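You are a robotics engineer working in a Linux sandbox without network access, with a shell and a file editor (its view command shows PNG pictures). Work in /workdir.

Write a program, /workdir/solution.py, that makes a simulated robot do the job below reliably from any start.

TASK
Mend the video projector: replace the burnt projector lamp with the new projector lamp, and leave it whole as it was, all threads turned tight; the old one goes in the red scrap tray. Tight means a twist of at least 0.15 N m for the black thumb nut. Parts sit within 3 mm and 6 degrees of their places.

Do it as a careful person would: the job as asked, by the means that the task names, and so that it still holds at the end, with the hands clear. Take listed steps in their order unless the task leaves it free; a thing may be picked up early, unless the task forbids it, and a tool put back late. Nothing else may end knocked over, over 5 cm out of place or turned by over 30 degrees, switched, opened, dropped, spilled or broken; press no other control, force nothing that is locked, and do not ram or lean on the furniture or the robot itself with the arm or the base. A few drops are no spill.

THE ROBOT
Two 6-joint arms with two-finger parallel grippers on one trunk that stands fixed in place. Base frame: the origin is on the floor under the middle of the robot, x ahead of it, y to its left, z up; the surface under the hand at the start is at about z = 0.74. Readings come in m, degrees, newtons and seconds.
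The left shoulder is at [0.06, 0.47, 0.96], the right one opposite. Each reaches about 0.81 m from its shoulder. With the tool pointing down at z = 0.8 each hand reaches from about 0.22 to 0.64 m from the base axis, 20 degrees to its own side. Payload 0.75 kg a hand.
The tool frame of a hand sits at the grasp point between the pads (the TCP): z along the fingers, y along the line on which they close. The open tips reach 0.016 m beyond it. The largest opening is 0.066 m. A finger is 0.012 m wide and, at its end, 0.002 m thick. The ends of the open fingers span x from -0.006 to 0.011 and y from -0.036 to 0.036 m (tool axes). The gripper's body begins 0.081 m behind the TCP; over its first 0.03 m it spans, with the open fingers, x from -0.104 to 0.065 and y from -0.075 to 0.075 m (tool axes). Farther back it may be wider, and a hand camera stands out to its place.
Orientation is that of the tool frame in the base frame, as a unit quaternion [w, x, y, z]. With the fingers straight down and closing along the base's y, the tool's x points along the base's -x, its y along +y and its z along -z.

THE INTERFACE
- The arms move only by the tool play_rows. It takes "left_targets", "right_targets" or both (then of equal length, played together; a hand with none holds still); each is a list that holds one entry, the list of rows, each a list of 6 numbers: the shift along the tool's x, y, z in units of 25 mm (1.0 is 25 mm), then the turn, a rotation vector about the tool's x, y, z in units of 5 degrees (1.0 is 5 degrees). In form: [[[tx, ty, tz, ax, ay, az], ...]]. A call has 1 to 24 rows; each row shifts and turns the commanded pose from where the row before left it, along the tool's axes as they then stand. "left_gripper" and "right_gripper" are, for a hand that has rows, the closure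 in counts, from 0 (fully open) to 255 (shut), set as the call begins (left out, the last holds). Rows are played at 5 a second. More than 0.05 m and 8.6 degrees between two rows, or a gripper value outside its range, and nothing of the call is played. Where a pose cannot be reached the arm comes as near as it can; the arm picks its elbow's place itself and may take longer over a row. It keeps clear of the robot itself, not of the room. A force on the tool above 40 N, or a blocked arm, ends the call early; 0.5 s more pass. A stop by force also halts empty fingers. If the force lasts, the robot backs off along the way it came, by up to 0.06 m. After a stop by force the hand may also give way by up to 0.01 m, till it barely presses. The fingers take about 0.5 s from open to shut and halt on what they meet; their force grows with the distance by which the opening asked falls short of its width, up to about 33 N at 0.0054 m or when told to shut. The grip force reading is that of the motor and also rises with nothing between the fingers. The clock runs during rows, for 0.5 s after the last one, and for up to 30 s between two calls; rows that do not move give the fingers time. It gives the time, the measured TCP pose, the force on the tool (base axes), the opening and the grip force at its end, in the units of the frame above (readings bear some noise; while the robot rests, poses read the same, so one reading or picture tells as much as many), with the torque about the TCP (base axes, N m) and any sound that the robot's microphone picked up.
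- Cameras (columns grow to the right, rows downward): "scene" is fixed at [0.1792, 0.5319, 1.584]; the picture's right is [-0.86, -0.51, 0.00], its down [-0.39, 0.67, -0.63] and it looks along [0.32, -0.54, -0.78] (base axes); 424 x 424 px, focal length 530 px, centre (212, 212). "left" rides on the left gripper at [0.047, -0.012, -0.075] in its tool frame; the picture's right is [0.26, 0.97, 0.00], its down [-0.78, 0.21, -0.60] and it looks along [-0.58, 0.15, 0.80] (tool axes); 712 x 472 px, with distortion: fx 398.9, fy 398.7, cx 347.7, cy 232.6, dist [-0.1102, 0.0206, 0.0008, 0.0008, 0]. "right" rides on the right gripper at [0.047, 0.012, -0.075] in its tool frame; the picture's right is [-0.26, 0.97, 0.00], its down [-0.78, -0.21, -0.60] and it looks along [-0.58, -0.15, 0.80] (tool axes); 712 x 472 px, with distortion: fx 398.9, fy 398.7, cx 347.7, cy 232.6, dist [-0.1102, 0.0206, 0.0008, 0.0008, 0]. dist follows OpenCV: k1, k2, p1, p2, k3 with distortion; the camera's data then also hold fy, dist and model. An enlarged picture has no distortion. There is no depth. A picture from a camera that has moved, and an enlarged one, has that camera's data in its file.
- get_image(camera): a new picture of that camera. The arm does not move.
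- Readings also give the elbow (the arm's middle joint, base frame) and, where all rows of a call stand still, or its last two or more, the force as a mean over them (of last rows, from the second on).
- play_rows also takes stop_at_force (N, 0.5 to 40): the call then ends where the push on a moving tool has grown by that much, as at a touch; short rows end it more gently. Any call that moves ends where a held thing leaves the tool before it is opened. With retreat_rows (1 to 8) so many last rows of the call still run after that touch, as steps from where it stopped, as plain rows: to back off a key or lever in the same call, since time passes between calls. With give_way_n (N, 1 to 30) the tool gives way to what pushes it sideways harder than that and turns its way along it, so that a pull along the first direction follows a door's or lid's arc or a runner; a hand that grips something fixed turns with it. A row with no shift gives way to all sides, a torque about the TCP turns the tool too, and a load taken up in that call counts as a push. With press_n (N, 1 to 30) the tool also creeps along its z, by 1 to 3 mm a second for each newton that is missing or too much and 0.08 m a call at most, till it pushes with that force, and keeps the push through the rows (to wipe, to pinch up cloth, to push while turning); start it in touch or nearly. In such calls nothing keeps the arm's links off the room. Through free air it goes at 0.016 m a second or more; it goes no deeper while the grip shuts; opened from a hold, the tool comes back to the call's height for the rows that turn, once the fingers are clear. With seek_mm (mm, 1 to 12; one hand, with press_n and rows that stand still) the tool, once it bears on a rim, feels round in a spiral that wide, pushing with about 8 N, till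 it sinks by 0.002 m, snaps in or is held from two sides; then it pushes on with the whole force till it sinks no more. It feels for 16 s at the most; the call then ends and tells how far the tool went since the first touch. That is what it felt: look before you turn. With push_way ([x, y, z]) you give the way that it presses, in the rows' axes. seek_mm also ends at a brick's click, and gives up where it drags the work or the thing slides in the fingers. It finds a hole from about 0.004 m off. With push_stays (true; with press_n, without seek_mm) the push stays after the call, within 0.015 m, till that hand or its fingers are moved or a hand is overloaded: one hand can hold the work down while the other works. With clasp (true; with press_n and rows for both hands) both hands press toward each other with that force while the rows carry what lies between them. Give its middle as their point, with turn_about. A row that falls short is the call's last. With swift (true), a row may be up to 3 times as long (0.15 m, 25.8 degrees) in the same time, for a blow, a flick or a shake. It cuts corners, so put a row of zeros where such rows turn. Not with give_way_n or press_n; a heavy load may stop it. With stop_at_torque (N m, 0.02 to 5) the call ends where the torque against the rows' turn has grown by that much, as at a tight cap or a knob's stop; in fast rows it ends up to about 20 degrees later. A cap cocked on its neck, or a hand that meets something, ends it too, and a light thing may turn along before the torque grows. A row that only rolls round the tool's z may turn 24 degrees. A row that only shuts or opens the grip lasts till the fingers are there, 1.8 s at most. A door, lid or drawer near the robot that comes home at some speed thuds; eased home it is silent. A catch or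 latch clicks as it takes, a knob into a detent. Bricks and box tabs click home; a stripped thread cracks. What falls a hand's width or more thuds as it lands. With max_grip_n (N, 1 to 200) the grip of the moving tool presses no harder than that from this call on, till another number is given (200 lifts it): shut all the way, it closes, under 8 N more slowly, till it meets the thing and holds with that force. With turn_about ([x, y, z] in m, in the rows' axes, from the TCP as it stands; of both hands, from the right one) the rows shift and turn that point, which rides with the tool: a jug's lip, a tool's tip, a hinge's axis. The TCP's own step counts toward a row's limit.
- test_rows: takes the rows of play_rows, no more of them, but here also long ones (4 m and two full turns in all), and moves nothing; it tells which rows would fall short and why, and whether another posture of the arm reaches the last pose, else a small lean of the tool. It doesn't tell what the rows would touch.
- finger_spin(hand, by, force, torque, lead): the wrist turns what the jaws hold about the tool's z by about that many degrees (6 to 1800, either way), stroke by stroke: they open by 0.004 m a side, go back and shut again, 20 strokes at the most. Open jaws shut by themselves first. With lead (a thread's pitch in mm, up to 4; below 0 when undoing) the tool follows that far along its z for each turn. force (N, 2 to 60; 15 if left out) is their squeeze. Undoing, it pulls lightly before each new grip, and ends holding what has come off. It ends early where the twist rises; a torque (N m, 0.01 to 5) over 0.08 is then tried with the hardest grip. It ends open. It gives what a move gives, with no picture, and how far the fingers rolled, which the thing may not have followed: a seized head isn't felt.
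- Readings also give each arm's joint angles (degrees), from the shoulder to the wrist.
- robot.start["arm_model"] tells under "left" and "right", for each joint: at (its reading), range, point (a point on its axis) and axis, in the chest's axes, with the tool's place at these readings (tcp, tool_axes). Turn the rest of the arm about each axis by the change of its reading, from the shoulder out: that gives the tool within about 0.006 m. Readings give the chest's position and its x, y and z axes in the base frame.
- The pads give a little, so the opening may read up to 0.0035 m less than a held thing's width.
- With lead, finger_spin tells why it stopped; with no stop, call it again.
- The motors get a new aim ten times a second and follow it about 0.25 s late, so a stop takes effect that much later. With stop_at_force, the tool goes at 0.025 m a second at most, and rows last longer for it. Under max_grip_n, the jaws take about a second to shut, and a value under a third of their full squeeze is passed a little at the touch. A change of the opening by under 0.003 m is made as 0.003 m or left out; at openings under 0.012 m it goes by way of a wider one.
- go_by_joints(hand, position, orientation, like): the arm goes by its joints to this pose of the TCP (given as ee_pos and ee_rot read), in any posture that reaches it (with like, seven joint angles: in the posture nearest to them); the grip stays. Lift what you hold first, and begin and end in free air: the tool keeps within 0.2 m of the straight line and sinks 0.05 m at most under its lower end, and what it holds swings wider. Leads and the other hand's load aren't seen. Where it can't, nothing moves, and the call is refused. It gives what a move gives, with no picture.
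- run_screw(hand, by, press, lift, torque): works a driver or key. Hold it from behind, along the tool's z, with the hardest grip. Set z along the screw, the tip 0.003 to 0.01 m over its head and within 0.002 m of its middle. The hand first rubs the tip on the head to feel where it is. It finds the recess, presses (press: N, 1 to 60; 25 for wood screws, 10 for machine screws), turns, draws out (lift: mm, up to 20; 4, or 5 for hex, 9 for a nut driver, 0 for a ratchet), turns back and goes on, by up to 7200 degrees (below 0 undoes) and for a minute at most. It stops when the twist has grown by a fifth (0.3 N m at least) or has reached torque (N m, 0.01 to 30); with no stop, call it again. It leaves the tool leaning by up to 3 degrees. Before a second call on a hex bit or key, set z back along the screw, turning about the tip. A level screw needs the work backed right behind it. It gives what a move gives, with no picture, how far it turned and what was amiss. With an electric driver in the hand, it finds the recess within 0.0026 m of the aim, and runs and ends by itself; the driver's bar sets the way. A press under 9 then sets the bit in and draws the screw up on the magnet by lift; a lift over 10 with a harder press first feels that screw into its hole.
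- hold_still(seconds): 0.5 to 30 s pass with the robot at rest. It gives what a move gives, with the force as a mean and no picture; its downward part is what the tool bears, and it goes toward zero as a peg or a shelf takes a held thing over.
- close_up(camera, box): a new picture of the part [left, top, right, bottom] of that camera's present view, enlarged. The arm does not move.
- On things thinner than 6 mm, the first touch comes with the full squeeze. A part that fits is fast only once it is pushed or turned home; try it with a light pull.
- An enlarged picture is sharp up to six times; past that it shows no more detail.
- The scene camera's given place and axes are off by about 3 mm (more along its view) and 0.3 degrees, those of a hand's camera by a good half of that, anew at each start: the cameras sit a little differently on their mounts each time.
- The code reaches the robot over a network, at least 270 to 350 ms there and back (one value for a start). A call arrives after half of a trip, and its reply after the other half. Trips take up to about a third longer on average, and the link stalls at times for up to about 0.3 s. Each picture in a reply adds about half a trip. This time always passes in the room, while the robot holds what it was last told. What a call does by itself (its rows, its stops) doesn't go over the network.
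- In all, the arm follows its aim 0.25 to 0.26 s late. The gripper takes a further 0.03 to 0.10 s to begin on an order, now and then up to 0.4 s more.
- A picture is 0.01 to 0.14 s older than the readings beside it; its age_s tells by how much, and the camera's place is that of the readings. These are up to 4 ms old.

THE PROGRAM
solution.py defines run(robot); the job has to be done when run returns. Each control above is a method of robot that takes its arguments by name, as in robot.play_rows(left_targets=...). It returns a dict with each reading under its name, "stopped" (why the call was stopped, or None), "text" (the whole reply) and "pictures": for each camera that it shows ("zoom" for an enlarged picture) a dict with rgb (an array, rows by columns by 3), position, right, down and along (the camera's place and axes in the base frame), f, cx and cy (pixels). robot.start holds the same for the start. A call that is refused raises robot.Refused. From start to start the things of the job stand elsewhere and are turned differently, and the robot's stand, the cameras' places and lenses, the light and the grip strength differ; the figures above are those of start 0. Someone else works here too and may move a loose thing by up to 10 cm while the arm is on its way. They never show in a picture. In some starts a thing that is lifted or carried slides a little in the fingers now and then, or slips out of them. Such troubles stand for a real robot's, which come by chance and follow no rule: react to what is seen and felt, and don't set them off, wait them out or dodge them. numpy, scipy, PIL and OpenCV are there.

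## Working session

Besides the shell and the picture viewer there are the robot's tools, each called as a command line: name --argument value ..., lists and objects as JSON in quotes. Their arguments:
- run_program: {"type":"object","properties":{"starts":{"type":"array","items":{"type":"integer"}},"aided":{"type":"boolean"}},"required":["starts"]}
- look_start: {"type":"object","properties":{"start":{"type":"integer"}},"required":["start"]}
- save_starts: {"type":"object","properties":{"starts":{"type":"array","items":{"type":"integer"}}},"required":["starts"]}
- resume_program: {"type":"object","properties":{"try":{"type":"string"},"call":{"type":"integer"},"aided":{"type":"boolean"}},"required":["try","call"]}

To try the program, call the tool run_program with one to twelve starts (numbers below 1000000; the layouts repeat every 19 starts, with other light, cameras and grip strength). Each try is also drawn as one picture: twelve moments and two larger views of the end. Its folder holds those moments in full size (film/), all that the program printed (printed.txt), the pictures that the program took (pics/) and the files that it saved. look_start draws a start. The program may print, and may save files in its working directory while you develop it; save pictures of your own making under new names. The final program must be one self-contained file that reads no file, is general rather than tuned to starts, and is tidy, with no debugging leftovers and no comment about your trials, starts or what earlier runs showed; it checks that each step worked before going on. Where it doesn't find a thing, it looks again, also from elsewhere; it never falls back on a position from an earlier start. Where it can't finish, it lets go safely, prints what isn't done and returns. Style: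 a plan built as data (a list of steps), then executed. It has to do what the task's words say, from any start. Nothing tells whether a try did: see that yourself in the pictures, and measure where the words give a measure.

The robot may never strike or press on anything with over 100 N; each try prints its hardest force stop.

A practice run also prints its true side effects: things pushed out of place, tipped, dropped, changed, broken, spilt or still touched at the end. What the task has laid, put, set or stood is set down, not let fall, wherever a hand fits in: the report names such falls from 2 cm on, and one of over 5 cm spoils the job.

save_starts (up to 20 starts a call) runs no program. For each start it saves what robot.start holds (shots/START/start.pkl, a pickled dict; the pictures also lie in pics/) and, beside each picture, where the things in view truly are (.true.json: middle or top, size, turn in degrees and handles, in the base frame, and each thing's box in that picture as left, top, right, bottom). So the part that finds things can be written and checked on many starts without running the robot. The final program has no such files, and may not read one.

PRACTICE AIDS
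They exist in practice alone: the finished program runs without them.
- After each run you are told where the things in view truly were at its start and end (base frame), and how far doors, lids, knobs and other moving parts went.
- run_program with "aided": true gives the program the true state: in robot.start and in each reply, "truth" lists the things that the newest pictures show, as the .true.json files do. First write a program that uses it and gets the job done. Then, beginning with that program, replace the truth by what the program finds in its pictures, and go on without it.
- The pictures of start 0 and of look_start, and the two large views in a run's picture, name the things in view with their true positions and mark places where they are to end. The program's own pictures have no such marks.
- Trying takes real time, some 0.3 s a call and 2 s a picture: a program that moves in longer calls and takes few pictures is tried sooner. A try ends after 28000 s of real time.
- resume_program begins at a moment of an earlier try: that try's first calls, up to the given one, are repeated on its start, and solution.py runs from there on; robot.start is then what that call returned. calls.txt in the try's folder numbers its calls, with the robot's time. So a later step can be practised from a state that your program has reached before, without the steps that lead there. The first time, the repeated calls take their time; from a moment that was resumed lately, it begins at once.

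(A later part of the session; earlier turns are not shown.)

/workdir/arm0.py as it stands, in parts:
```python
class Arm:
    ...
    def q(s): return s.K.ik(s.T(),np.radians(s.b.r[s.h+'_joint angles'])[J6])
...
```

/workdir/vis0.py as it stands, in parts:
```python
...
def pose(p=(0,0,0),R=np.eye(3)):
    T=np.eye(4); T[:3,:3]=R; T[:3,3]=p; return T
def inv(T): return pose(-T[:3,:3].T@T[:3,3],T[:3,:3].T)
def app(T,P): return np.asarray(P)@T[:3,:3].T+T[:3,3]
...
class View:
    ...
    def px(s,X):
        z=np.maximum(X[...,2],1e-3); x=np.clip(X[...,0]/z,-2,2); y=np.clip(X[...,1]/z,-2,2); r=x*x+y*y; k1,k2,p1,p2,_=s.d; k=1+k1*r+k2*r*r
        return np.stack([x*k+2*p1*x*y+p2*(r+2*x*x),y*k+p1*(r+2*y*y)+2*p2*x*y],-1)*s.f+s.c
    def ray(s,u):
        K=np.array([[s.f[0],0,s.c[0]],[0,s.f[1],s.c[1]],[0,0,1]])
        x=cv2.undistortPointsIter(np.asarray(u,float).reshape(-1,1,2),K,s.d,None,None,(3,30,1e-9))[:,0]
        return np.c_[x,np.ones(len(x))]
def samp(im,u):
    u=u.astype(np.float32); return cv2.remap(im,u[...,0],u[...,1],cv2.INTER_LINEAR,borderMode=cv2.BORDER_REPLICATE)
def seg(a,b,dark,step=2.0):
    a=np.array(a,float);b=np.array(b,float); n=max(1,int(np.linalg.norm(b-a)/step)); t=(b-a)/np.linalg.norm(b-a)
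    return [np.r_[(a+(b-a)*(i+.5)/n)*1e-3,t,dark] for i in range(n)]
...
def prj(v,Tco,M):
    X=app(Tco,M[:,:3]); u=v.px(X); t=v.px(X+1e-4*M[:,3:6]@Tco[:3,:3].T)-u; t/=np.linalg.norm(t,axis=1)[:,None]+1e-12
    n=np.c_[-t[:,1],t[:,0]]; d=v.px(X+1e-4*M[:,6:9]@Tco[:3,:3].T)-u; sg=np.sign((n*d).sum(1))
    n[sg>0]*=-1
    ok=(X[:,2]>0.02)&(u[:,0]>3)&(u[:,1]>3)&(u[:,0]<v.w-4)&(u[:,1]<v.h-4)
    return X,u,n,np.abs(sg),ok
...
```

View /workdir/tmp/a.png

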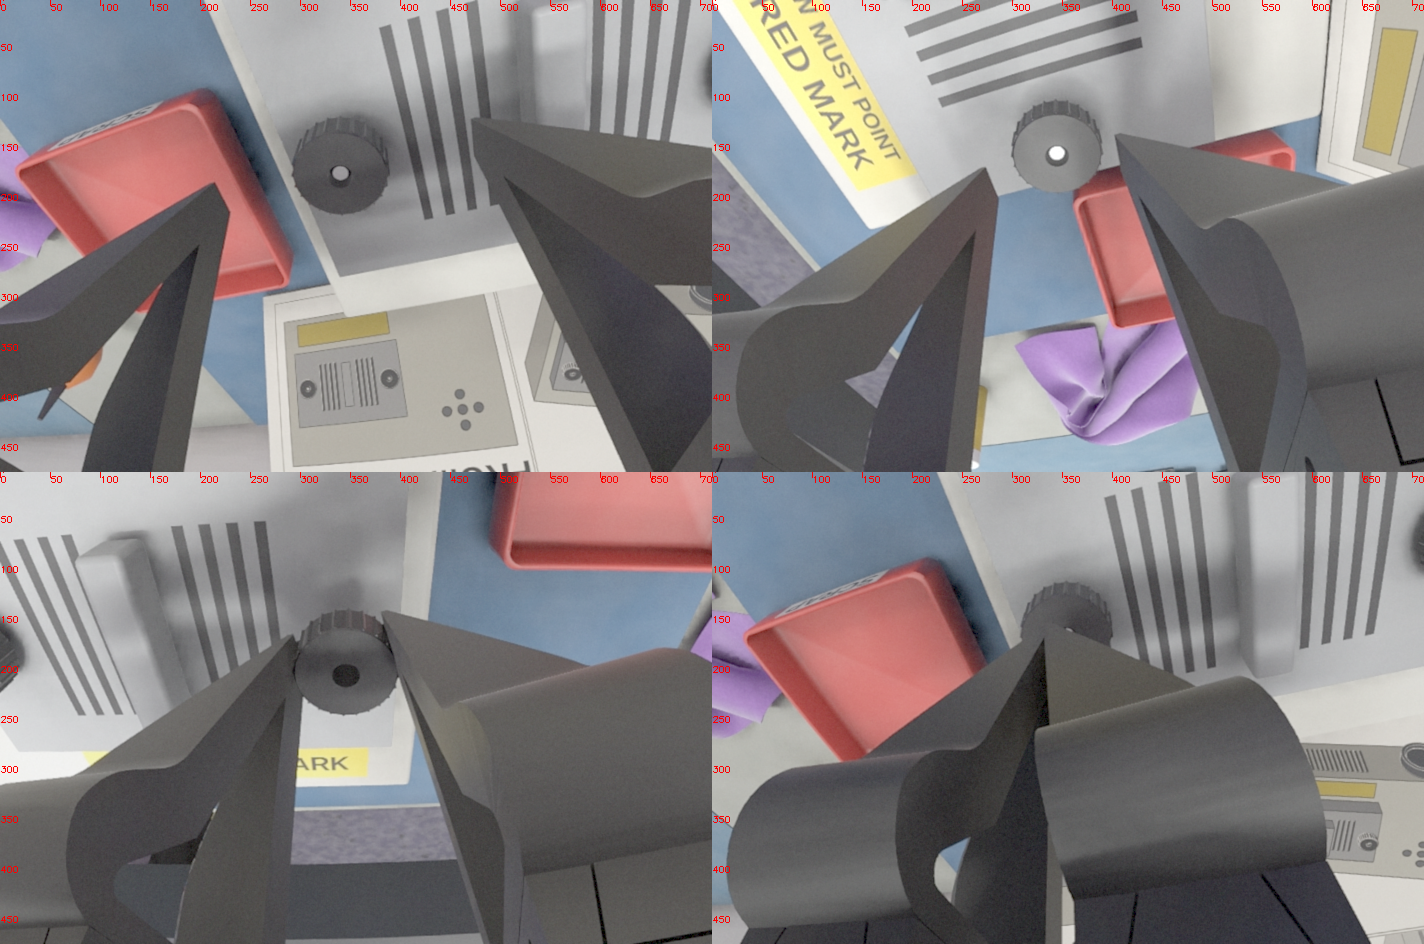

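```bash
cd /workdir; cat > tmp/t.py <<'EOF'
import sys; sys.path.insert(0,'/workdir')
from vis0 import *; import pickle
from scipy.optimize import least_squares
np.set_printoptions(precision=2,suppress=True,linewidth=160)
def mountR(h):
    s=1 if h=='right' else -1
    a=np.array([-0.5765,-0.1525*s,0.8028]); r=np.array([-0.256*s,0.9667,0]); a/=np.linalg.norm(a); r-=a*(r@a); r/=np.linalg.norm(r)
    return np.array([r,np.cross(a,r),a]).T
d=pickle.load(open('runs/003_start3/a3.pkl','rb')); v=View(d['pic'])
M=pose((0.0491,0.0143,-0.0754),mountR('right'))
def tri(obs):
    f=lambda x: np.concatenate([v.px(app(inv(M),np.array([x[0],s*(x[1]+w/2),x[2]])))-u for s,w,u in obs])
    r=least_squares(f,[0,0,0.]); print(r.x*1e3,r.fun); return r.x
tri([(-1,.066,(214,183)),(-1,.033,(274,167)),(-1,.0224,(291,163)),(1,.066,(472,118)),(1,.033,(403,135)),(1,.0224,(383,139))])
tri([(-1,.066,(230,212)),(-1,.033,(287,198)),(1,.066,(475,153))])
tri([(-1,.066,(199,245)),(-1,.033,(264,229)),(1,.066,(505,177)),(1,.033,(428,196))])
tri([(-1,.066,(47,319)),(-1,.033,(140,301)),(-1,.0224,(173,292)),(-1,0,(256,275)),(1,.066,(637,196)),(1,.033,(498,229)),(1,.0224,(446,235))])
def onplane(u,y):
    r=M[:3,:3]@v.ray([u])[0]; t=(y-M[1,3])/r[1]; return (M[:3,3]+t*r)*1e3
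print(onplane((186,470),-.033),onplane((620,470),.033),onplane((258,470),-.0165),onplane((512,470),.0165))
# outer near edge
def line(obs):
    def f(x):
        o=[]
        for s,w,us in obs:
            P=np.array([[x[0],s*(x[1]+w/2),0.016],[x[2],s*(x[3]+w/2),-0.02]]); X=app(inv(M),P); n=np.cross(X[0],X[1]); n/=np.linalg.norm(n[:2])
            o+=list(v.ray(us)@n*400)
        return o
    r=least_squares(f,[0.003,0.002,0.01,0.015]); print(r.x*1e3,r.fun)
line([(-1,.066,[(200,189),(0,301)]),(-1,.033,[(260,176),(50,305)]),(-1,.0224,[(280,170),(80,300)]),(1,.066,[(490,119),(710,148)]),(1,.033,[(420,139),(630,186)]),(1,.0224,[(400,144),(590,193)])])
EOF
python3 tmp/t.py
```

```text
[ 7.26  1.31 19.12] [ 0.96 -1.21 -3.04  0.38 -1.24 -0.37 -3.02  1.68  0.7  -0.15  0.11  0.75]
[-3.99  2.15 21.54] [ 1.2  -1.28 -3.3   0.2  -1.33  1.71]
[0.17 3.46 0.73] [ 0.86 -0.21 -2.77  2.   -2.6   1.08  0.39 -1.9 ]
[ 18.57   7.29 -38.01] [ 2.01 -2.33 -1.42 -1.78 -1.86  0.82 -9.73  2.94 -4.92  2.79 -5.56 -1.04  1.78  2.16]
[-15.66 -33.   -46.5 ] [ -5.6   33.   -57.57] [-11.46 -16.5  -49.25] [ 30.51  16.5  -68.66]
[ 8.2   2.01 16.04 17.11] [ 0.53  3.81 -2.14 -1.02 -1.43 -3.44 -2.79 -0.76  0.75  1.66 -0.24 -1.95]
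```

```bash
cd /workdir; cat > tmp/fing.py <<'EOF'
import sys; sys.path.insert(0,'/workdir')
from vis0 import *; import pickle
from scipy.optimize import least_squares
np.set_printoptions(precision=2,suppress=True,linewidth=160)
def mountR(h):
    s=1 if h=='right' else -1
    a=np.array([-0.5765,-0.1525*s,0.8028]); r=np.array([-0.256*s,0.9667,0]); a/=np.linalg.norm(a); r-=a*(r@a); r/=np.linalg.norm(r)
    return np.array([r,np.cross(a,r),a]).T
# lines: two points each (mm), y is distance from the middle
L=np.array([[[8.2,35,16],[16,50,-20]],[[-4,35,19],[-12,35,-40]],[[6,34.3,19],[-3,35,21]]],float)
DARK=np.array([[-1,0,0],[1,0,0],[0,0,-1]])
def model(L,s):
    return [np.array(seg(l[0]*[1,s,1],l[1]*[1,s,1],d,1.0 if k<2 else 0.5)) for k,(l,d) in enumerate(zip(L,DARK))]
views=[]
for i in range(19):
    s=pickle.load(open(f'shots/{i}/start.pkl','rb'))
    for h in ('right','left'):
        v=View(s['pictures'][h]); q=s[h+'_ee_rot']; Tt=pose(s[h+'_ee_pos'],Rot.from_quat([*q[1:],q[0]]).as_matrix())
        views.append((i,h,v,(inv(Tt)@v.T)[:3,3]))
t=np.array([[0.047,0.012 if h=='right' else -0.012,-0.075] for i,h,v,m in views]); t0=t.copy()
for R in (16,10,6,3,2):
    obs=[]
    for j,(i,h,v,m) in enumerate(views):
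        g=np.exp(v.L.mean(2))
        for s in (1,-1):
            for k,M in enumerate(model(L,s)):
                M=M[2:-2]; X,u,n,pol,ok=prj(v,inv(pose(t[j],mountR(h))),M); u,n=u[ok],n[ok]
                ss=np.arange(-R-1,R+1.01,0.25); pr=samp(g,u[:,None]+ss[None,:,None]*n[:,None]); d=(pr[:,4:]-pr[:,:-4])/(pr[:,:1]+20); kk=d.argmax(1); good=d.max(1)>0.1
                if good.sum(): obs.append((j,s,k,v.ray((u+n*ss[kk+2][:,None])[good])))
    def unpack(x):
        L2=L.copy(); L2[:2,:,:2]=x[:8].reshape(2,2,2); L2[2,:,1:]=x[8:12].reshape(2,2); return L2,t0+x[12:].reshape(-1,3)*1e-3
    def f(x):
        L2,t2=unpack(x); o=[]
        for j,s,k,r in obs:
            X=(L2[k]*[1,s,1]*1e-3-t2[j])@mountR(views[j][1]); n=np.cross(X[0],X[1]); n/=np.linalg.norm(n[:2]); o.append(r@n*400)
        d=x[12:].reshape(-1,3)*np.array([[1,1 if h=='right' else -1,1] for i,h,v,m in views])
        return np.concatenate(o+[x[12:]*0.1,d.mean(0)*100,[10*(x[8]-x[10]),10*(x[9]-x[11])]])
    r=least_squares(f,np.r_[L[:2,:,:2].ravel(),L[2,:,1:].ravel(),(t-t0).ravel()*1e3],loss='cauchy',f_scale=R/6,max_nfev=8); L,t=unpack(r.x); print(R,np.median(np.abs(r.fun)),L.reshape(3,6))
D=np.array([m for i,h,v,m in views])
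for j in (6,7,0,1,2,3,4,5,8,9): print(views[j][:2],(t[j]-t0[j])*1e3,(D[j]-t0[j])*1e3)
print(((t-t0)*1e3).std(0),((D-t0)*1e3).std(0),((t-D)*1e3).std(0),((t-t0)*1e3)[::2].mean(0),((t-t0)*1e3)[1::2].mean(0))
EOF
time python3 tmp/fing.py
```

```text
16 0.5453795913102688 [[  8.55  35.37  16.    15.92  50.38 -20.  ]
 [ -0.84  32.69  19.   -19.91  37.47 -40.  ]
 [  6.    32.79  16.7   -3.    33.56  18.91]]
10 0.27576923685197485 [[  8.45  35.85  16.    15.78  50.97 -20.  ]
 [ -0.31  32.51  19.   -21.23  38.2  -40.  ]
 [  6.    32.63  15.93  -3.    32.99  17.21]]
6 0.24888948141805756 [[  7.67  35.54  16.    15.    50.64 -20.  ]
 [ -0.59  32.24  19.   -21.48  37.89 -40.  ]
 [  6.    32.48  15.56  -3.    32.52  15.6 ]]
3 0.2522351350540575 [[  8.18  35.01  16.    15.44  50.35 -20.  ]
 [  0.08  31.85  19.   -20.73  37.47 -40.  ]
 [  6.    32.11  15.41  -3.    32.1   15.39]]
2 0.25234081565006505 [[  9.82  30.31  16.    17.1   45.61 -20.  ]
 [  5.86  29.39  19.   -14.99  35.02 -40.  ]
 [  6.    30.27   9.01  -3.    30.28   8.71]]
(3, 'right') [1.24 0.46 1.14] [ 1.21  1.08 -0.41]
(3, 'left') [-0.68  0.62 -0.47] [ 0.24 -1.15 -1.51]
(0, 'right') [ 1.41  0.79 -1.78] [-0.72 -0.46 -0.09]
(0, 'left') [-1.27  1.3   0.01] [-0.4   0.75 -1.89]
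(1, 'right') [ 0.17 -0.75  1.04] [ 0.01 -0.49 -0.46]
(1, 'left') [0.31 0.25 0.65] [-0.75 -0.07 -1.26]
(2, 'right') [-1.13  0.05 -0.19] [-0.66 -0.93 -0.29]
(2, 'left') [ 1.86  0.19 -4.05] [-0.81  0.5  -2.04]
(4, 'right') [-0.86  0.73 -2.41] [-0.47  1.62 -0.36]
(4, 'left') [1.44 0.64 0.37] [ 1.31 -0.76 -1.59]
[1.25 1.07 1.65] [0.77 0.87 0.71] [1.44 1.54 1.66] [-0.1  -0.54 -0.05] [ 0.25  0.84 -0.65]
real	0m42.047s
user	0m47.194s
sys	0m0.380s
```

```bash
cd /workdir && ls -la && cat lib0.py && cat vis0.py
```

```text
total 72
drwxr-xr-x  7 agent agent  4096 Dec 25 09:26 .
drwxr-xr-x 22 root  root   4096 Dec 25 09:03 ..
-rw-r--r--  1 agent agent  2392 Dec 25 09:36 arm0.py
-rw-r--r--  1 agent agent  1584 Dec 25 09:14 dv.py
-rw-r--r--  1 agent agent  1541 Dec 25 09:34 e1.py
-rw-r--r--  1 agent agent   973 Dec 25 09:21 kin0.py
-rw-r--r--  1 agent agent  2320 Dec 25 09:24 lib0.py
-rw-r--r--  1 agent agent   638 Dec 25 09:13 mont.py
drwxr-xr-x  2 agent agent  4096 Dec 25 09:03 pics
drwxr-xr-x 12 agent agent  4096 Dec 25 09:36 runs
drwxr-xr-x 21 agent agent  4096 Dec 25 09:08 shots
-rw-r--r--  1 agent agent 11407 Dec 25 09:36 solution.py
drwxr-xr-x  3 agent agent  4096 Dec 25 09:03 start0
drwxr-xr-x  2 agent agent  4096 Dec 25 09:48 tmp
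-rw-r--r--  1 agent agent  4181 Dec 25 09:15 vis0.py
import numpy as np, cv2, pickle
from scipy.spatial.transform import Rotation as Rot
np.set_printoptions(precision=4, suppress=True, linewidth=150)
def log(*a):
    with open("log.txt","a") as f: print(*a,file=f)
DOWN = np.diag([-1., 1., -1.])
def rv(v): return Rot.from_rotvec(v).as_matrix()
def lg(R): return Rot.from_matrix(R).as_rotvec()
def rz(d): return rv([0,0,np.radians(d)])
def rx(d): return rv([np.radians(d),0,0])
def ry(d): return rv([0,np.radians(d),0])
def q2R(q): return Rot.from_quat([*q[1:], q[0]]).as_matrix()
class Bot:
    def __init__(s, robot):
        s.robot = robot; s.r = dict(robot.start); s.cmd = {h: s.read(h) for h in ('left','right')}; s.log=[]
    def read(s, h): return np.array(s.r[h+'_ee_pos']), q2R(s.r[h+'_ee_rot'])
    def call(s, name, **k):
        r = getattr(s.robot, name)(**k); s.r.update(r); s.last=r; return r
    def rows(s, h, p, R, step=0.03, ang=7, n=None):
        p0, R0 = s.cmd[h]; w = lg(R0.T@R)
        n = n or max(1, int(np.ceil(max(np.linalg.norm(p-p0)/step, np.degrees(np.linalg.norm(w))/ang))))
        return [[*(((R0@rv(w*i/n)).T@(p-p0)/n)/0.025), *(np.degrees(w)/n/5)] for i in range(n)]
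    def move(s, h, p, R=None, step=0.03, grip=None, rest=1, **k):
        p=np.array(p,float); R = s.cmd[h][1] if R is None else R
        rows = s.rows(h, p, R, step) + [[0]*6]*rest
        if grip is not None: k[h+'_gripper']=grip
        for i in range(0,len(rows),24):
            r = s.call('play_rows', **{h+'_targets': [[list(map(float,x)) for x in rows[i:i+24]]]}, **k)
            if r['stopped']: print('STOP', r['stopped']); break
        s.cmd[h] = (p, R)
        s.show(h)
        return r
    def show(s,h):
        p,R=s.read(h); pc,Rc=s.cmd[h]
        log(f"t={s.r['time_s']:.1f} {h} cmd {pc} err_mm {np.round((p-pc)*1e3,1)} deg {np.round(np.degrees(lg(R@Rc.T)),1)} F {s.r[h+'_force']} M {s.r[h+'_moment']} w {s.r[h+'_grip_width']} g {s.r[h+'_grasp_force']} q {s.r[h+'_joint angles']}")
    def pic(s, cam, name, box=None):
        r = s.call('close_up',camera=cam,box=box) if box else s.call('get_image', camera=cam)
        p = r['pictures']['zoom' if box else cam]
        pickle.dump(dict(pic=p, r={k:v for k,v in s.r.items() if k!='pictures'}, cam=cam), open(name+'.pkl','wb'))
        cv2.imwrite(name+'.png', p['rgb'][:,:,::-1])
        return p
import numpy as np, cv2
from scipy.spatial.transform import Rotation as Rot
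def pose(p=(0,0,0),R=np.eye(3)):
    T=np.eye(4); T[:3,:3]=R; T[:3,3]=p; return T
def inv(T): return pose(-T[:3,:3].T@T[:3,3],T[:3,:3].T)
def app(T,P): return np.asarray(P)@T[:3,:3].T+T[:3,3]
def ex(d): return pose(d[:3],Rot.from_rotvec(d[3:]).as_matrix())
def lo(T): return np.r_[T[:3,3],Rot.from_matrix(T[:3,:3]).as_rotvec()]
class View:
    def __init__(s,p):
        s.rgb=p['rgb']; s.h,s.w=s.rgb.shape[:2]
        s.f=np.array([p['f'],p.get('fy',p['f'])]); s.c=np.array([p['cx'],p['cy']]); s.d=np.array(p.get('dist',np.zeros(5)),float)
        U,_,V=np.linalg.svd(np.array([p['right'],p['down'],p['along']]).T); s.T=pose(p['position'],U@V)
        s.L=np.log(cv2.GaussianBlur(s.rgb.astype(np.float32),(0,0),0.8)+12)
    def px(s,X):
        z=np.maximum(X[...,2],1e-3); x=np.clip(X[...,0]/z,-2,2); y=np.clip(X[...,1]/z,-2,2); r=x*x+y*y; k1,k2,p1,p2,_=s.d; k=1+k1*r+k2*r*r
        return np.stack([x*k+2*p1*x*y+p2*(r+2*x*x),y*k+p1*(r+2*y*y)+2*p2*x*y],-1)*s.f+s.c
    def ray(s,u):
        K=np.array([[s.f[0],0,s.c[0]],[0,s.f[1],s.c[1]],[0,0,1]])
        x=cv2.undistortPointsIter(np.asarray(u,float).reshape(-1,1,2),K,s.d,None,None,(3,30,1e-9))[:,0]
        return np.c_[x,np.ones(len(x))]
def samp(im,u):
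    u=u.astype(np.float32); return cv2.remap(im,u[...,0],u[...,1],cv2.INTER_LINEAR,borderMode=cv2.BORDER_REPLICATE)
def seg(a,b,dark,step=2.0):
    a=np.array(a,float);b=np.array(b,float); n=max(1,int(np.linalg.norm(b-a)/step)); t=(b-a)/np.linalg.norm(b-a)
    return [np.r_[(a+(b-a)*(i+.5)/n)*1e-3,t,dark] for i in range(n)]
def rectm(x0,x1,y0,y1,z,sg=1,step=2.0):
    return seg((x0,y0,z),(x1,y0,z),(0,sg,0),step)+seg((x0,y1,z),(x1,y1,z),(0,-sg,0),step)+seg((x0,y0,z),(x0,y1,z),(sg,0,0),step)+seg((x1,y0,z),(x1,y1,z),(-sg,0,0),step)
COV=[]
for y in (-36,-29,-22,-15,15,22,29,36): COV+=rectm(-30,30,y-1.5,y+1.5,0,1,3)
COV+=rectm(-48,48,-72,72,0,0,3)
COV=np.array(COV)
def prj(v,Tco,M):
    X=app(Tco,M[:,:3]); u=v.px(X); t=v.px(X+1e-4*M[:,3:6]@Tco[:3,:3].T)-u; t/=np.linalg.norm(t,axis=1)[:,None]+1e-12
    n=np.c_[-t[:,1],t[:,0]]; d=v.px(X+1e-4*M[:,6:9]@Tco[:3,:3].T)-u; sg=np.sign((n*d).sum(1))
    n[sg>0]*=-1
    ok=(X[:,2]>0.02)&(u[:,0]>3)&(u[:,1]>3)&(u[:,0]<v.w-4)&(u[:,1]<v.h-4)
    return X,u,n,np.abs(sg),ok
def coarse(v,Tco,M,rad=44):
    g=cv2.GaussianBlur(v.L.mean(2),(0,0),1.5); gx=cv2.Sobel(g,cv2.CV_32F,1,0)/8; gy=cv2.Sobel(g,cv2.CV_32F,0,1)/8
    m=np.hypot(gx,gy)+0.02; G=np.dstack([gx/m,gy/m]); best=(-1,)
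    sh=np.mgrid[-rad:rad+1:2,-rad:rad+1:2].reshape(2,-1).T
    c=Tco[:3,3]
    for a in (-6,-4,-2,0,2,4,6):
      for sc in (0.94,1,1.06):
        T=Tco@ex([0,0,0,0,0,np.radians(a)]); T[:3,3]*=sc
        X,u,n,pol,ok=prj(v,T,M[::2]); u,n,pol=u[ok],n[ok],pol[ok]
        r=(samp(G,u[None]+sh[:,None])*n).sum(2); r=np.where(pol>0,r,np.abs(r)).sum(1)/len(u); k=r.argmax()
        if r[k]>best[0]:
            u0=v.px(X[ok].mean(0)); a0,a1=v.ray([u0,u0+sh[k]]); T=T.copy(); T[:3,3]+=(a1-a0)*X[ok].mean(0)[2]; best=(r[k],T)
    return best[1]
def refine(v,Tco,M,ranges=(8,6,4,3,2,2,2)):
    g=v.L.mean(2)
    for R in ranges:
        X,u,n,pol,ok=prj(v,Tco,M); X,u,n,pol,P=X[ok],u[ok],n[ok],pol[ok],M[ok,:3]
        s=np.arange(-R-1,R+1.01,0.5); pr=samp(np.exp(g),u[:,None]+s[None,:,None]*n[:,None]); d=(pr[:,2:]-pr[:,:-2])/pr.mean(1)[:,None]; d=np.where(pol[:,None]>0,d,np.abs(d))
        k=np.clip(d.argmax(1),1,d.shape[1]-2); i=np.arange(len(k)); a,b,c=d[i,k-1],d[i,k],d[i,k+1]
        off=s[k+1]+0.5*np.clip(0.5*(a-c)/np.minimum(a-2*b+c,-1e-9),-1,1); w0=(b>0.04)&(b>=a)&(b>=c)
        J=np.stack([((v.px(app(Tco@ex(e*1e-5),P))-u)*n).sum(1)/1e-5 for e in np.eye(6)],1); dx=np.zeros(6)
        for _ in range(6):
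            w=w0/(1+((off-J@dx)/(0.15*R+0.1))**2); dx=np.linalg.solve(J.T@(J*w[:,None])+np.diag([1e3]*3+[1e1]*3),J.T@(w*off))
        Tco=Tco@ex(dx)
    res=off-J@dx
    return Tco,(w0&(np.abs(res)<1)).mean(),np.median(np.abs(res[w0]))
def draw(v,Tco,M,im=None,col=(0,255,0)):
    im=v.rgb[:,:,::-1].copy() if im is None else im
    X,u,n,pol,ok=prj(v,Tco,M)
    for a in u[ok]: cv2.circle(im,(int(a[0]*16),int(a[1]*16)),8,col,-1,cv2.LINE_AA,4)
    return im
```

```bash
cd /workdir && cat kin0.py && cat arm0.py && cat e1.py && cat dv.py && cat mont.py && ls runs runs/010* shots/0 shots/0/pics
```

```text
J6=[0,1,3,4,5,6]
class Kin:
    def __init__(s,m,chest):
        s.at=np.radians(m['at'])[J6]; s.pt=np.array(m['point'])[J6]+chest; ax=np.array(m['axis'])[J6]; s.ax=ax/np.linalg.norm(ax,axis=1)[:,None]
        U,_,V=np.linalg.svd(np.array(m['tool_axes']).T); s.T0=pose(np.array(m['tcp'])+chest,U@V); s.rng=np.radians(m['range'])[J6]
    def fk(s,q,jac=False):
        T=np.eye(4); A=[];P=[]
        for a,p,d in zip(s.ax,s.pt,q-s.at):
            A.append(T[:3,:3]@a); P.append(app(T,p)); R=cv2.Rodrigues(a*d)[0]; T=T@pose(p-R@p,R)
        T=T@s.T0
        if jac: return T,np.vstack([np.cross(A,T[:3,3]-np.array(P)).T,np.array(A).T])
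        return T
    def ik(s,T,q):
        q=q.copy()
        for i in range(60):
            F,J=s.fk(q,True); e=np.r_[T[:3,3]-F[:3,3],Rot.from_matrix(T[:3,:3]@F[:3,:3].T).as_rotvec()]
            if np.abs(e).max()<1e-6: break
            d=np.linalg.solve(J.T@J+1e-7*np.eye(6),J.T@e); q+=d/max(1,np.abs(d).max()/0.3)
        return q
class Arm:
    def __init__(s,b,h):
        s.b=b; s.h=h; s.K=Kin(MODEL[h] if 'arm_model' not in b.robot.start else b.robot.start['arm_model'][h],np.array([0,0,0.96])); s.Tc=s.T()
        s.off=np.zeros(6); s.RE=np.eye(3); s.DP=np.zeros(3)
    def T(s): return pose(*s.b.read(s.h))
    def q(s): return s.K.ik(s.T(),np.radians(s.b.r[s.h+'_joint angles'])[J6])
    def toread(s,T): return pose(T[:3,3]-s.DP,s.RE.T@T[:3,:3])
    def true(s): T=s.T(); return pose(T[:3,3]+s.DP,s.RE@T[:3,:3])
    def aim(s,Tt): T=s.toread(Tt); return pose(T[:3,3]+s.off[:3],rv(s.off[3:])@T[:3,:3])
    def learn(s,Tt,g=1.0):
        T=s.true(); s.err=np.r_[Tt[:3,3]-T[:3,3],lg(Tt[:3,:3]@T[:3,:3].T)]; s.off+=g*s.err
    def play(s,Ts,grip=None,**k):
        rows=[]
        for T in Ts:
            d=lo(inv(s.Tc)@T); rows.append([*(d[:3]/0.025),*(np.degrees(d[3:])/5)]); s.Tc=T
        if grip is not None: k[s.h+'_gripper']=grip
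        for i in range(0,len(rows),24):
            r=s.b.call('play_rows',**{s.h+'_targets':[np.round(rows[i:i+24],6).tolist()]},**k)
            if r['stopped']: log('STOP',r['stopped']); break
        return r
    def line(s,T0,T1,step=0.03,ang=7):
        d=lo(inv(T0)@T1); n=max(1,int(np.ceil(max(np.linalg.norm(d[:3])/step,np.degrees(np.linalg.norm(d[3:]))/ang))))
        return [T0@ex(d*(i+1)/n) for i in range(n)]
    def go(s,Tt,step=0.03,**k):
        r=s.play(s.line(s.Tc,s.aim(Tt),step),**k); s.learn(Tt,0); s.st('go'); return r
    def settle(s,Tt,tol=0.0008,n=4,**k):
        for i in range(n):
            T=s.aim(Tt); U=pose([0,0,0.014])@T
            s.play(s.line(s.Tc,U)+[U]+s.line(U,T,0.004),**k); s.learn(Tt)
            log('settle',np.round(s.err[:3]*1e3,1),np.round(np.degrees(s.err[3:]),1))
            if np.linalg.norm(s.err[:3])<tol: break
    def roll(s,deg,shift=(0,0,0),grip=None,pre=0,**k):
        n=int(np.ceil(abs(deg)/23)); T0=s.Tc
        return s.play([T0]*pre+[pose(shift)@T0@pose(R=rz(deg*i/n)) for i in range(0 if np.any(shift) else 1,n+1)],grip=grip,**k)
    def grip(s,c,n=3,**k): return s.play([s.Tc]*n,grip=c,**k)
    def st(s,tag=''):
        r=s.b.r; h=s.h; log(tag,f"t={r['time_s']:.1f}",np.round(s.true()[:3,3],4),'F',r[h+'_force'],'M',r[h+'_moment'],'w',r[h+'_grip_width'],'g',r[h+'_grasp_force'],'q6',r[h+'_joint angles'][6],[l for l in s.b.last['text'].split('\n') if not l.startswith(('left','right','chest','time','taken'))])
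def undo(b,A,N,tag):
    h=A.h
    A.go(pose([*N,0.91],DOWN),grip=110)
    A.roll(160-b.r[h+'_joint angles'][6]); R=A.true()[:3,:3]; yaw=np.degrees(lg(DOWN.T@R))[2]; R=DOWN@rz(yaw)
    A.settle(pose([*N,0.885],R)); A.go(pose([*N,0.870],R),step=0.004)
    z=0.870
    for i in range(16):
        A.grip(255,max_grip_n=25); z0=A.true()[2,3]
        A.roll(-320,(0,0,0.006)); A.st(f'undo{i}')
        if A.true()[2,3]-z0>0.003 and i>1:
            b.pic(h,f'{tag}{i}')
            A.play(A.line(A.Tc,pose([0,0,0.008])@A.Tc,0.004)); A.st('pull')
            if A.true()[2,3]-z0>0.008: break
            A.play(A.line(A.Tc,pose([0,0,-0.008])@A.Tc,0.004))
        z+=0.0009
        A.play([pose([0,0,-0.005])@A.Tc]*2,grip=125)
        A.roll(320); e=np.r_[N,z]-A.true()[:3,3]; A.st('back'); A.play([pose(e)@A.Tc])
    A.play(A.line(A.Tc,pose([0,0,0.008])@A.Tc,0.004)); b.pic(h,tag+'held')
    A.play(A.line(A.Tc,pose([0,0,0.03])@A.Tc)); A.roll(36-b.r[h+'_joint angles'][6])
def put(b,A,P,R,grip=110):
    A.go(pose([*P[:2],A.true()[2,3]],R)); A.settle(pose([*P[:2],P[2]+0.015],R),0.002,2); A.go(pose([*P[:2],P[2]-0.002],R),0.004); A.grip(grip); A.go(pose([*P[:2],P[2]+0.05],R)); A.go(pose([*P[:2],0.93],R))
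def run(robot):
    b=Bot(robot); h='right'; A=Arm(b,h)
    A.RE=rv(np.radians([-1.95,-1.4,-1.85])); A.DP=np.array([1.7,-1.0,-1.4])*1e-3
    undo(b,A,[0.447,-0.191],'n'); put(b,A,[0.37,-0.30,0.771],DOWN)
    undo(b,A,[0.447,-0.079],'m'); put(b,A,[0.31,-0.30,0.771],DOWN)
    A.settle(pose([0.447,-0.135,0.90],DOWN),grip=110); b.pic(h,'c0')
import pickle, json, numpy as np, cv2
from scipy.spatial.transform import Rotation as Rot
np.set_printoptions(precision=4, suppress=True, linewidth=150)
def loadj(base):
    p=json.load(open(base+'.json')); p={k:(np.array(v) if isinstance(v,list) else v) for k,v in p.items()}
    p['rgb']=cv2.imread(base+'.png')[:,:,::-1]; return p
def Kd(p): return np.array([[p['f'],0,p['cx']],[0,p.get('fy',p['f']),p['cy']],[0,0,1]]), np.array(p.get('dist',[0]*5),float)
def camR(p):
    U,_,V=np.linalg.svd(np.array([p['right'],p['down'],p['along']])); return U@V
def proj(p, P):
    X=(np.atleast_2d(P)-p['position'])@camR(p).T
    K,d=Kd(p); x=X[:,0]/X[:,2]; y=X[:,1]/X[:,2]; r2=x*x+y*y; k=1+d[0]*r2+d[1]*r2*r2
    return np.c_[K[0,0]*(x*k+2*d[2]*x*y+d[3]*(r2+2*x*x))+K[0,2],K[1,1]*(y*k+d[2]*(r2+2*y*y)+2*d[3]*x*y)+K[1,2]]
def rect(p,c,z,hx,hy,s=5,grid=10):
    # picture: up=+x, left=+y ; s px/mm
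    xs=c[0]+(hx-np.arange(int(2*hx*s))/s)*1e-3; ys=c[1]+(hy-np.arange(int(2*hy*s))/s)*1e-3
    X,Y=np.meshgrid(xs,ys,indexing='ij'); u=proj(p,np.c_[X.ravel(),Y.ravel(),np.full(X.size,z)]).astype(np.float32)
    im=cv2.remap(np.ascontiguousarray(p['rgb'][:,:,::-1]),u[:,0].reshape(X.shape),u[:,1].reshape(X.shape),cv2.INTER_CUBIC)
    if grid:
        for g in range(-hx//grid*grid,hx+1,grid):
            r=int((hx-g)*s); cv2.line(im,(0,r),(12,r),(0,255,0),1); cv2.putText(im,str(g),(14,r+4),0,0.35,(0,255,0),1)
        for g in range(-hy//grid*grid,hy+1,grid):
            r=int((hy-g)*s); cv2.line(im,(r,0),(r,12),(0,255,0),1); cv2.putText(im,str(g),(r-8,24),0,0.35,(0,255,0),1)
    return im
import sys, cv2, numpy as np
# mont.py ncols scale files...
nc=int(sys.argv[1]); sc=float(sys.argv[2]); fs=sys.argv[3:]
ims=[]
for f in fs:
    im=cv2.imread(f)
    if im is None: print('missing',f); continue
    im=cv2.resize(im,None,fx=sc,fy=sc,interpolation=cv2.INTER_AREA if sc<1 else cv2.INTER_CUBIC)
    cv2.putText(im,f.split('/')[-1][:-4],(4,16),0,0.5,(0,255,0),1); ims.append(im)
H=max(i.shape[0] for i in ims); W=max(i.shape[1] for i in ims)
nr=-(-len(ims)//nc); out=np.zeros((nr*H,nc*W,3),np.uint8)
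for k,im in enumerate(ims): out[k//nc*H:k//nc*H+im.shape[0],k%nc*W:k%nc*W+im.shape[1]]=im
cv2.imwrite('/workdir/tmp/a.png',out)
runs:
002_start8
003_start3
004_start3
005_start3
005_start8
006_start3
007_start3
008_start3
009_start3
010_start3

runs/010_start3:
c0.pkl
c0.png
calls.txt
film
film.png
log.txt
m3.pkl
m3.png
m4.pkl
m4.png
m5.pkl
m5.png
mheld.pkl
mheld.png
n9.pkl
n9.png
nheld.pkl
nheld.png
pics
printed.txt
solution.py

shots/0:
pics
start.pkl

shots/0/pics:
000_left.json
000_left.png
000_left.true.json
000_right.json
000_right.png
000_right.true.json
000_scene.json
000_scene.png
000_scene.true.json
```

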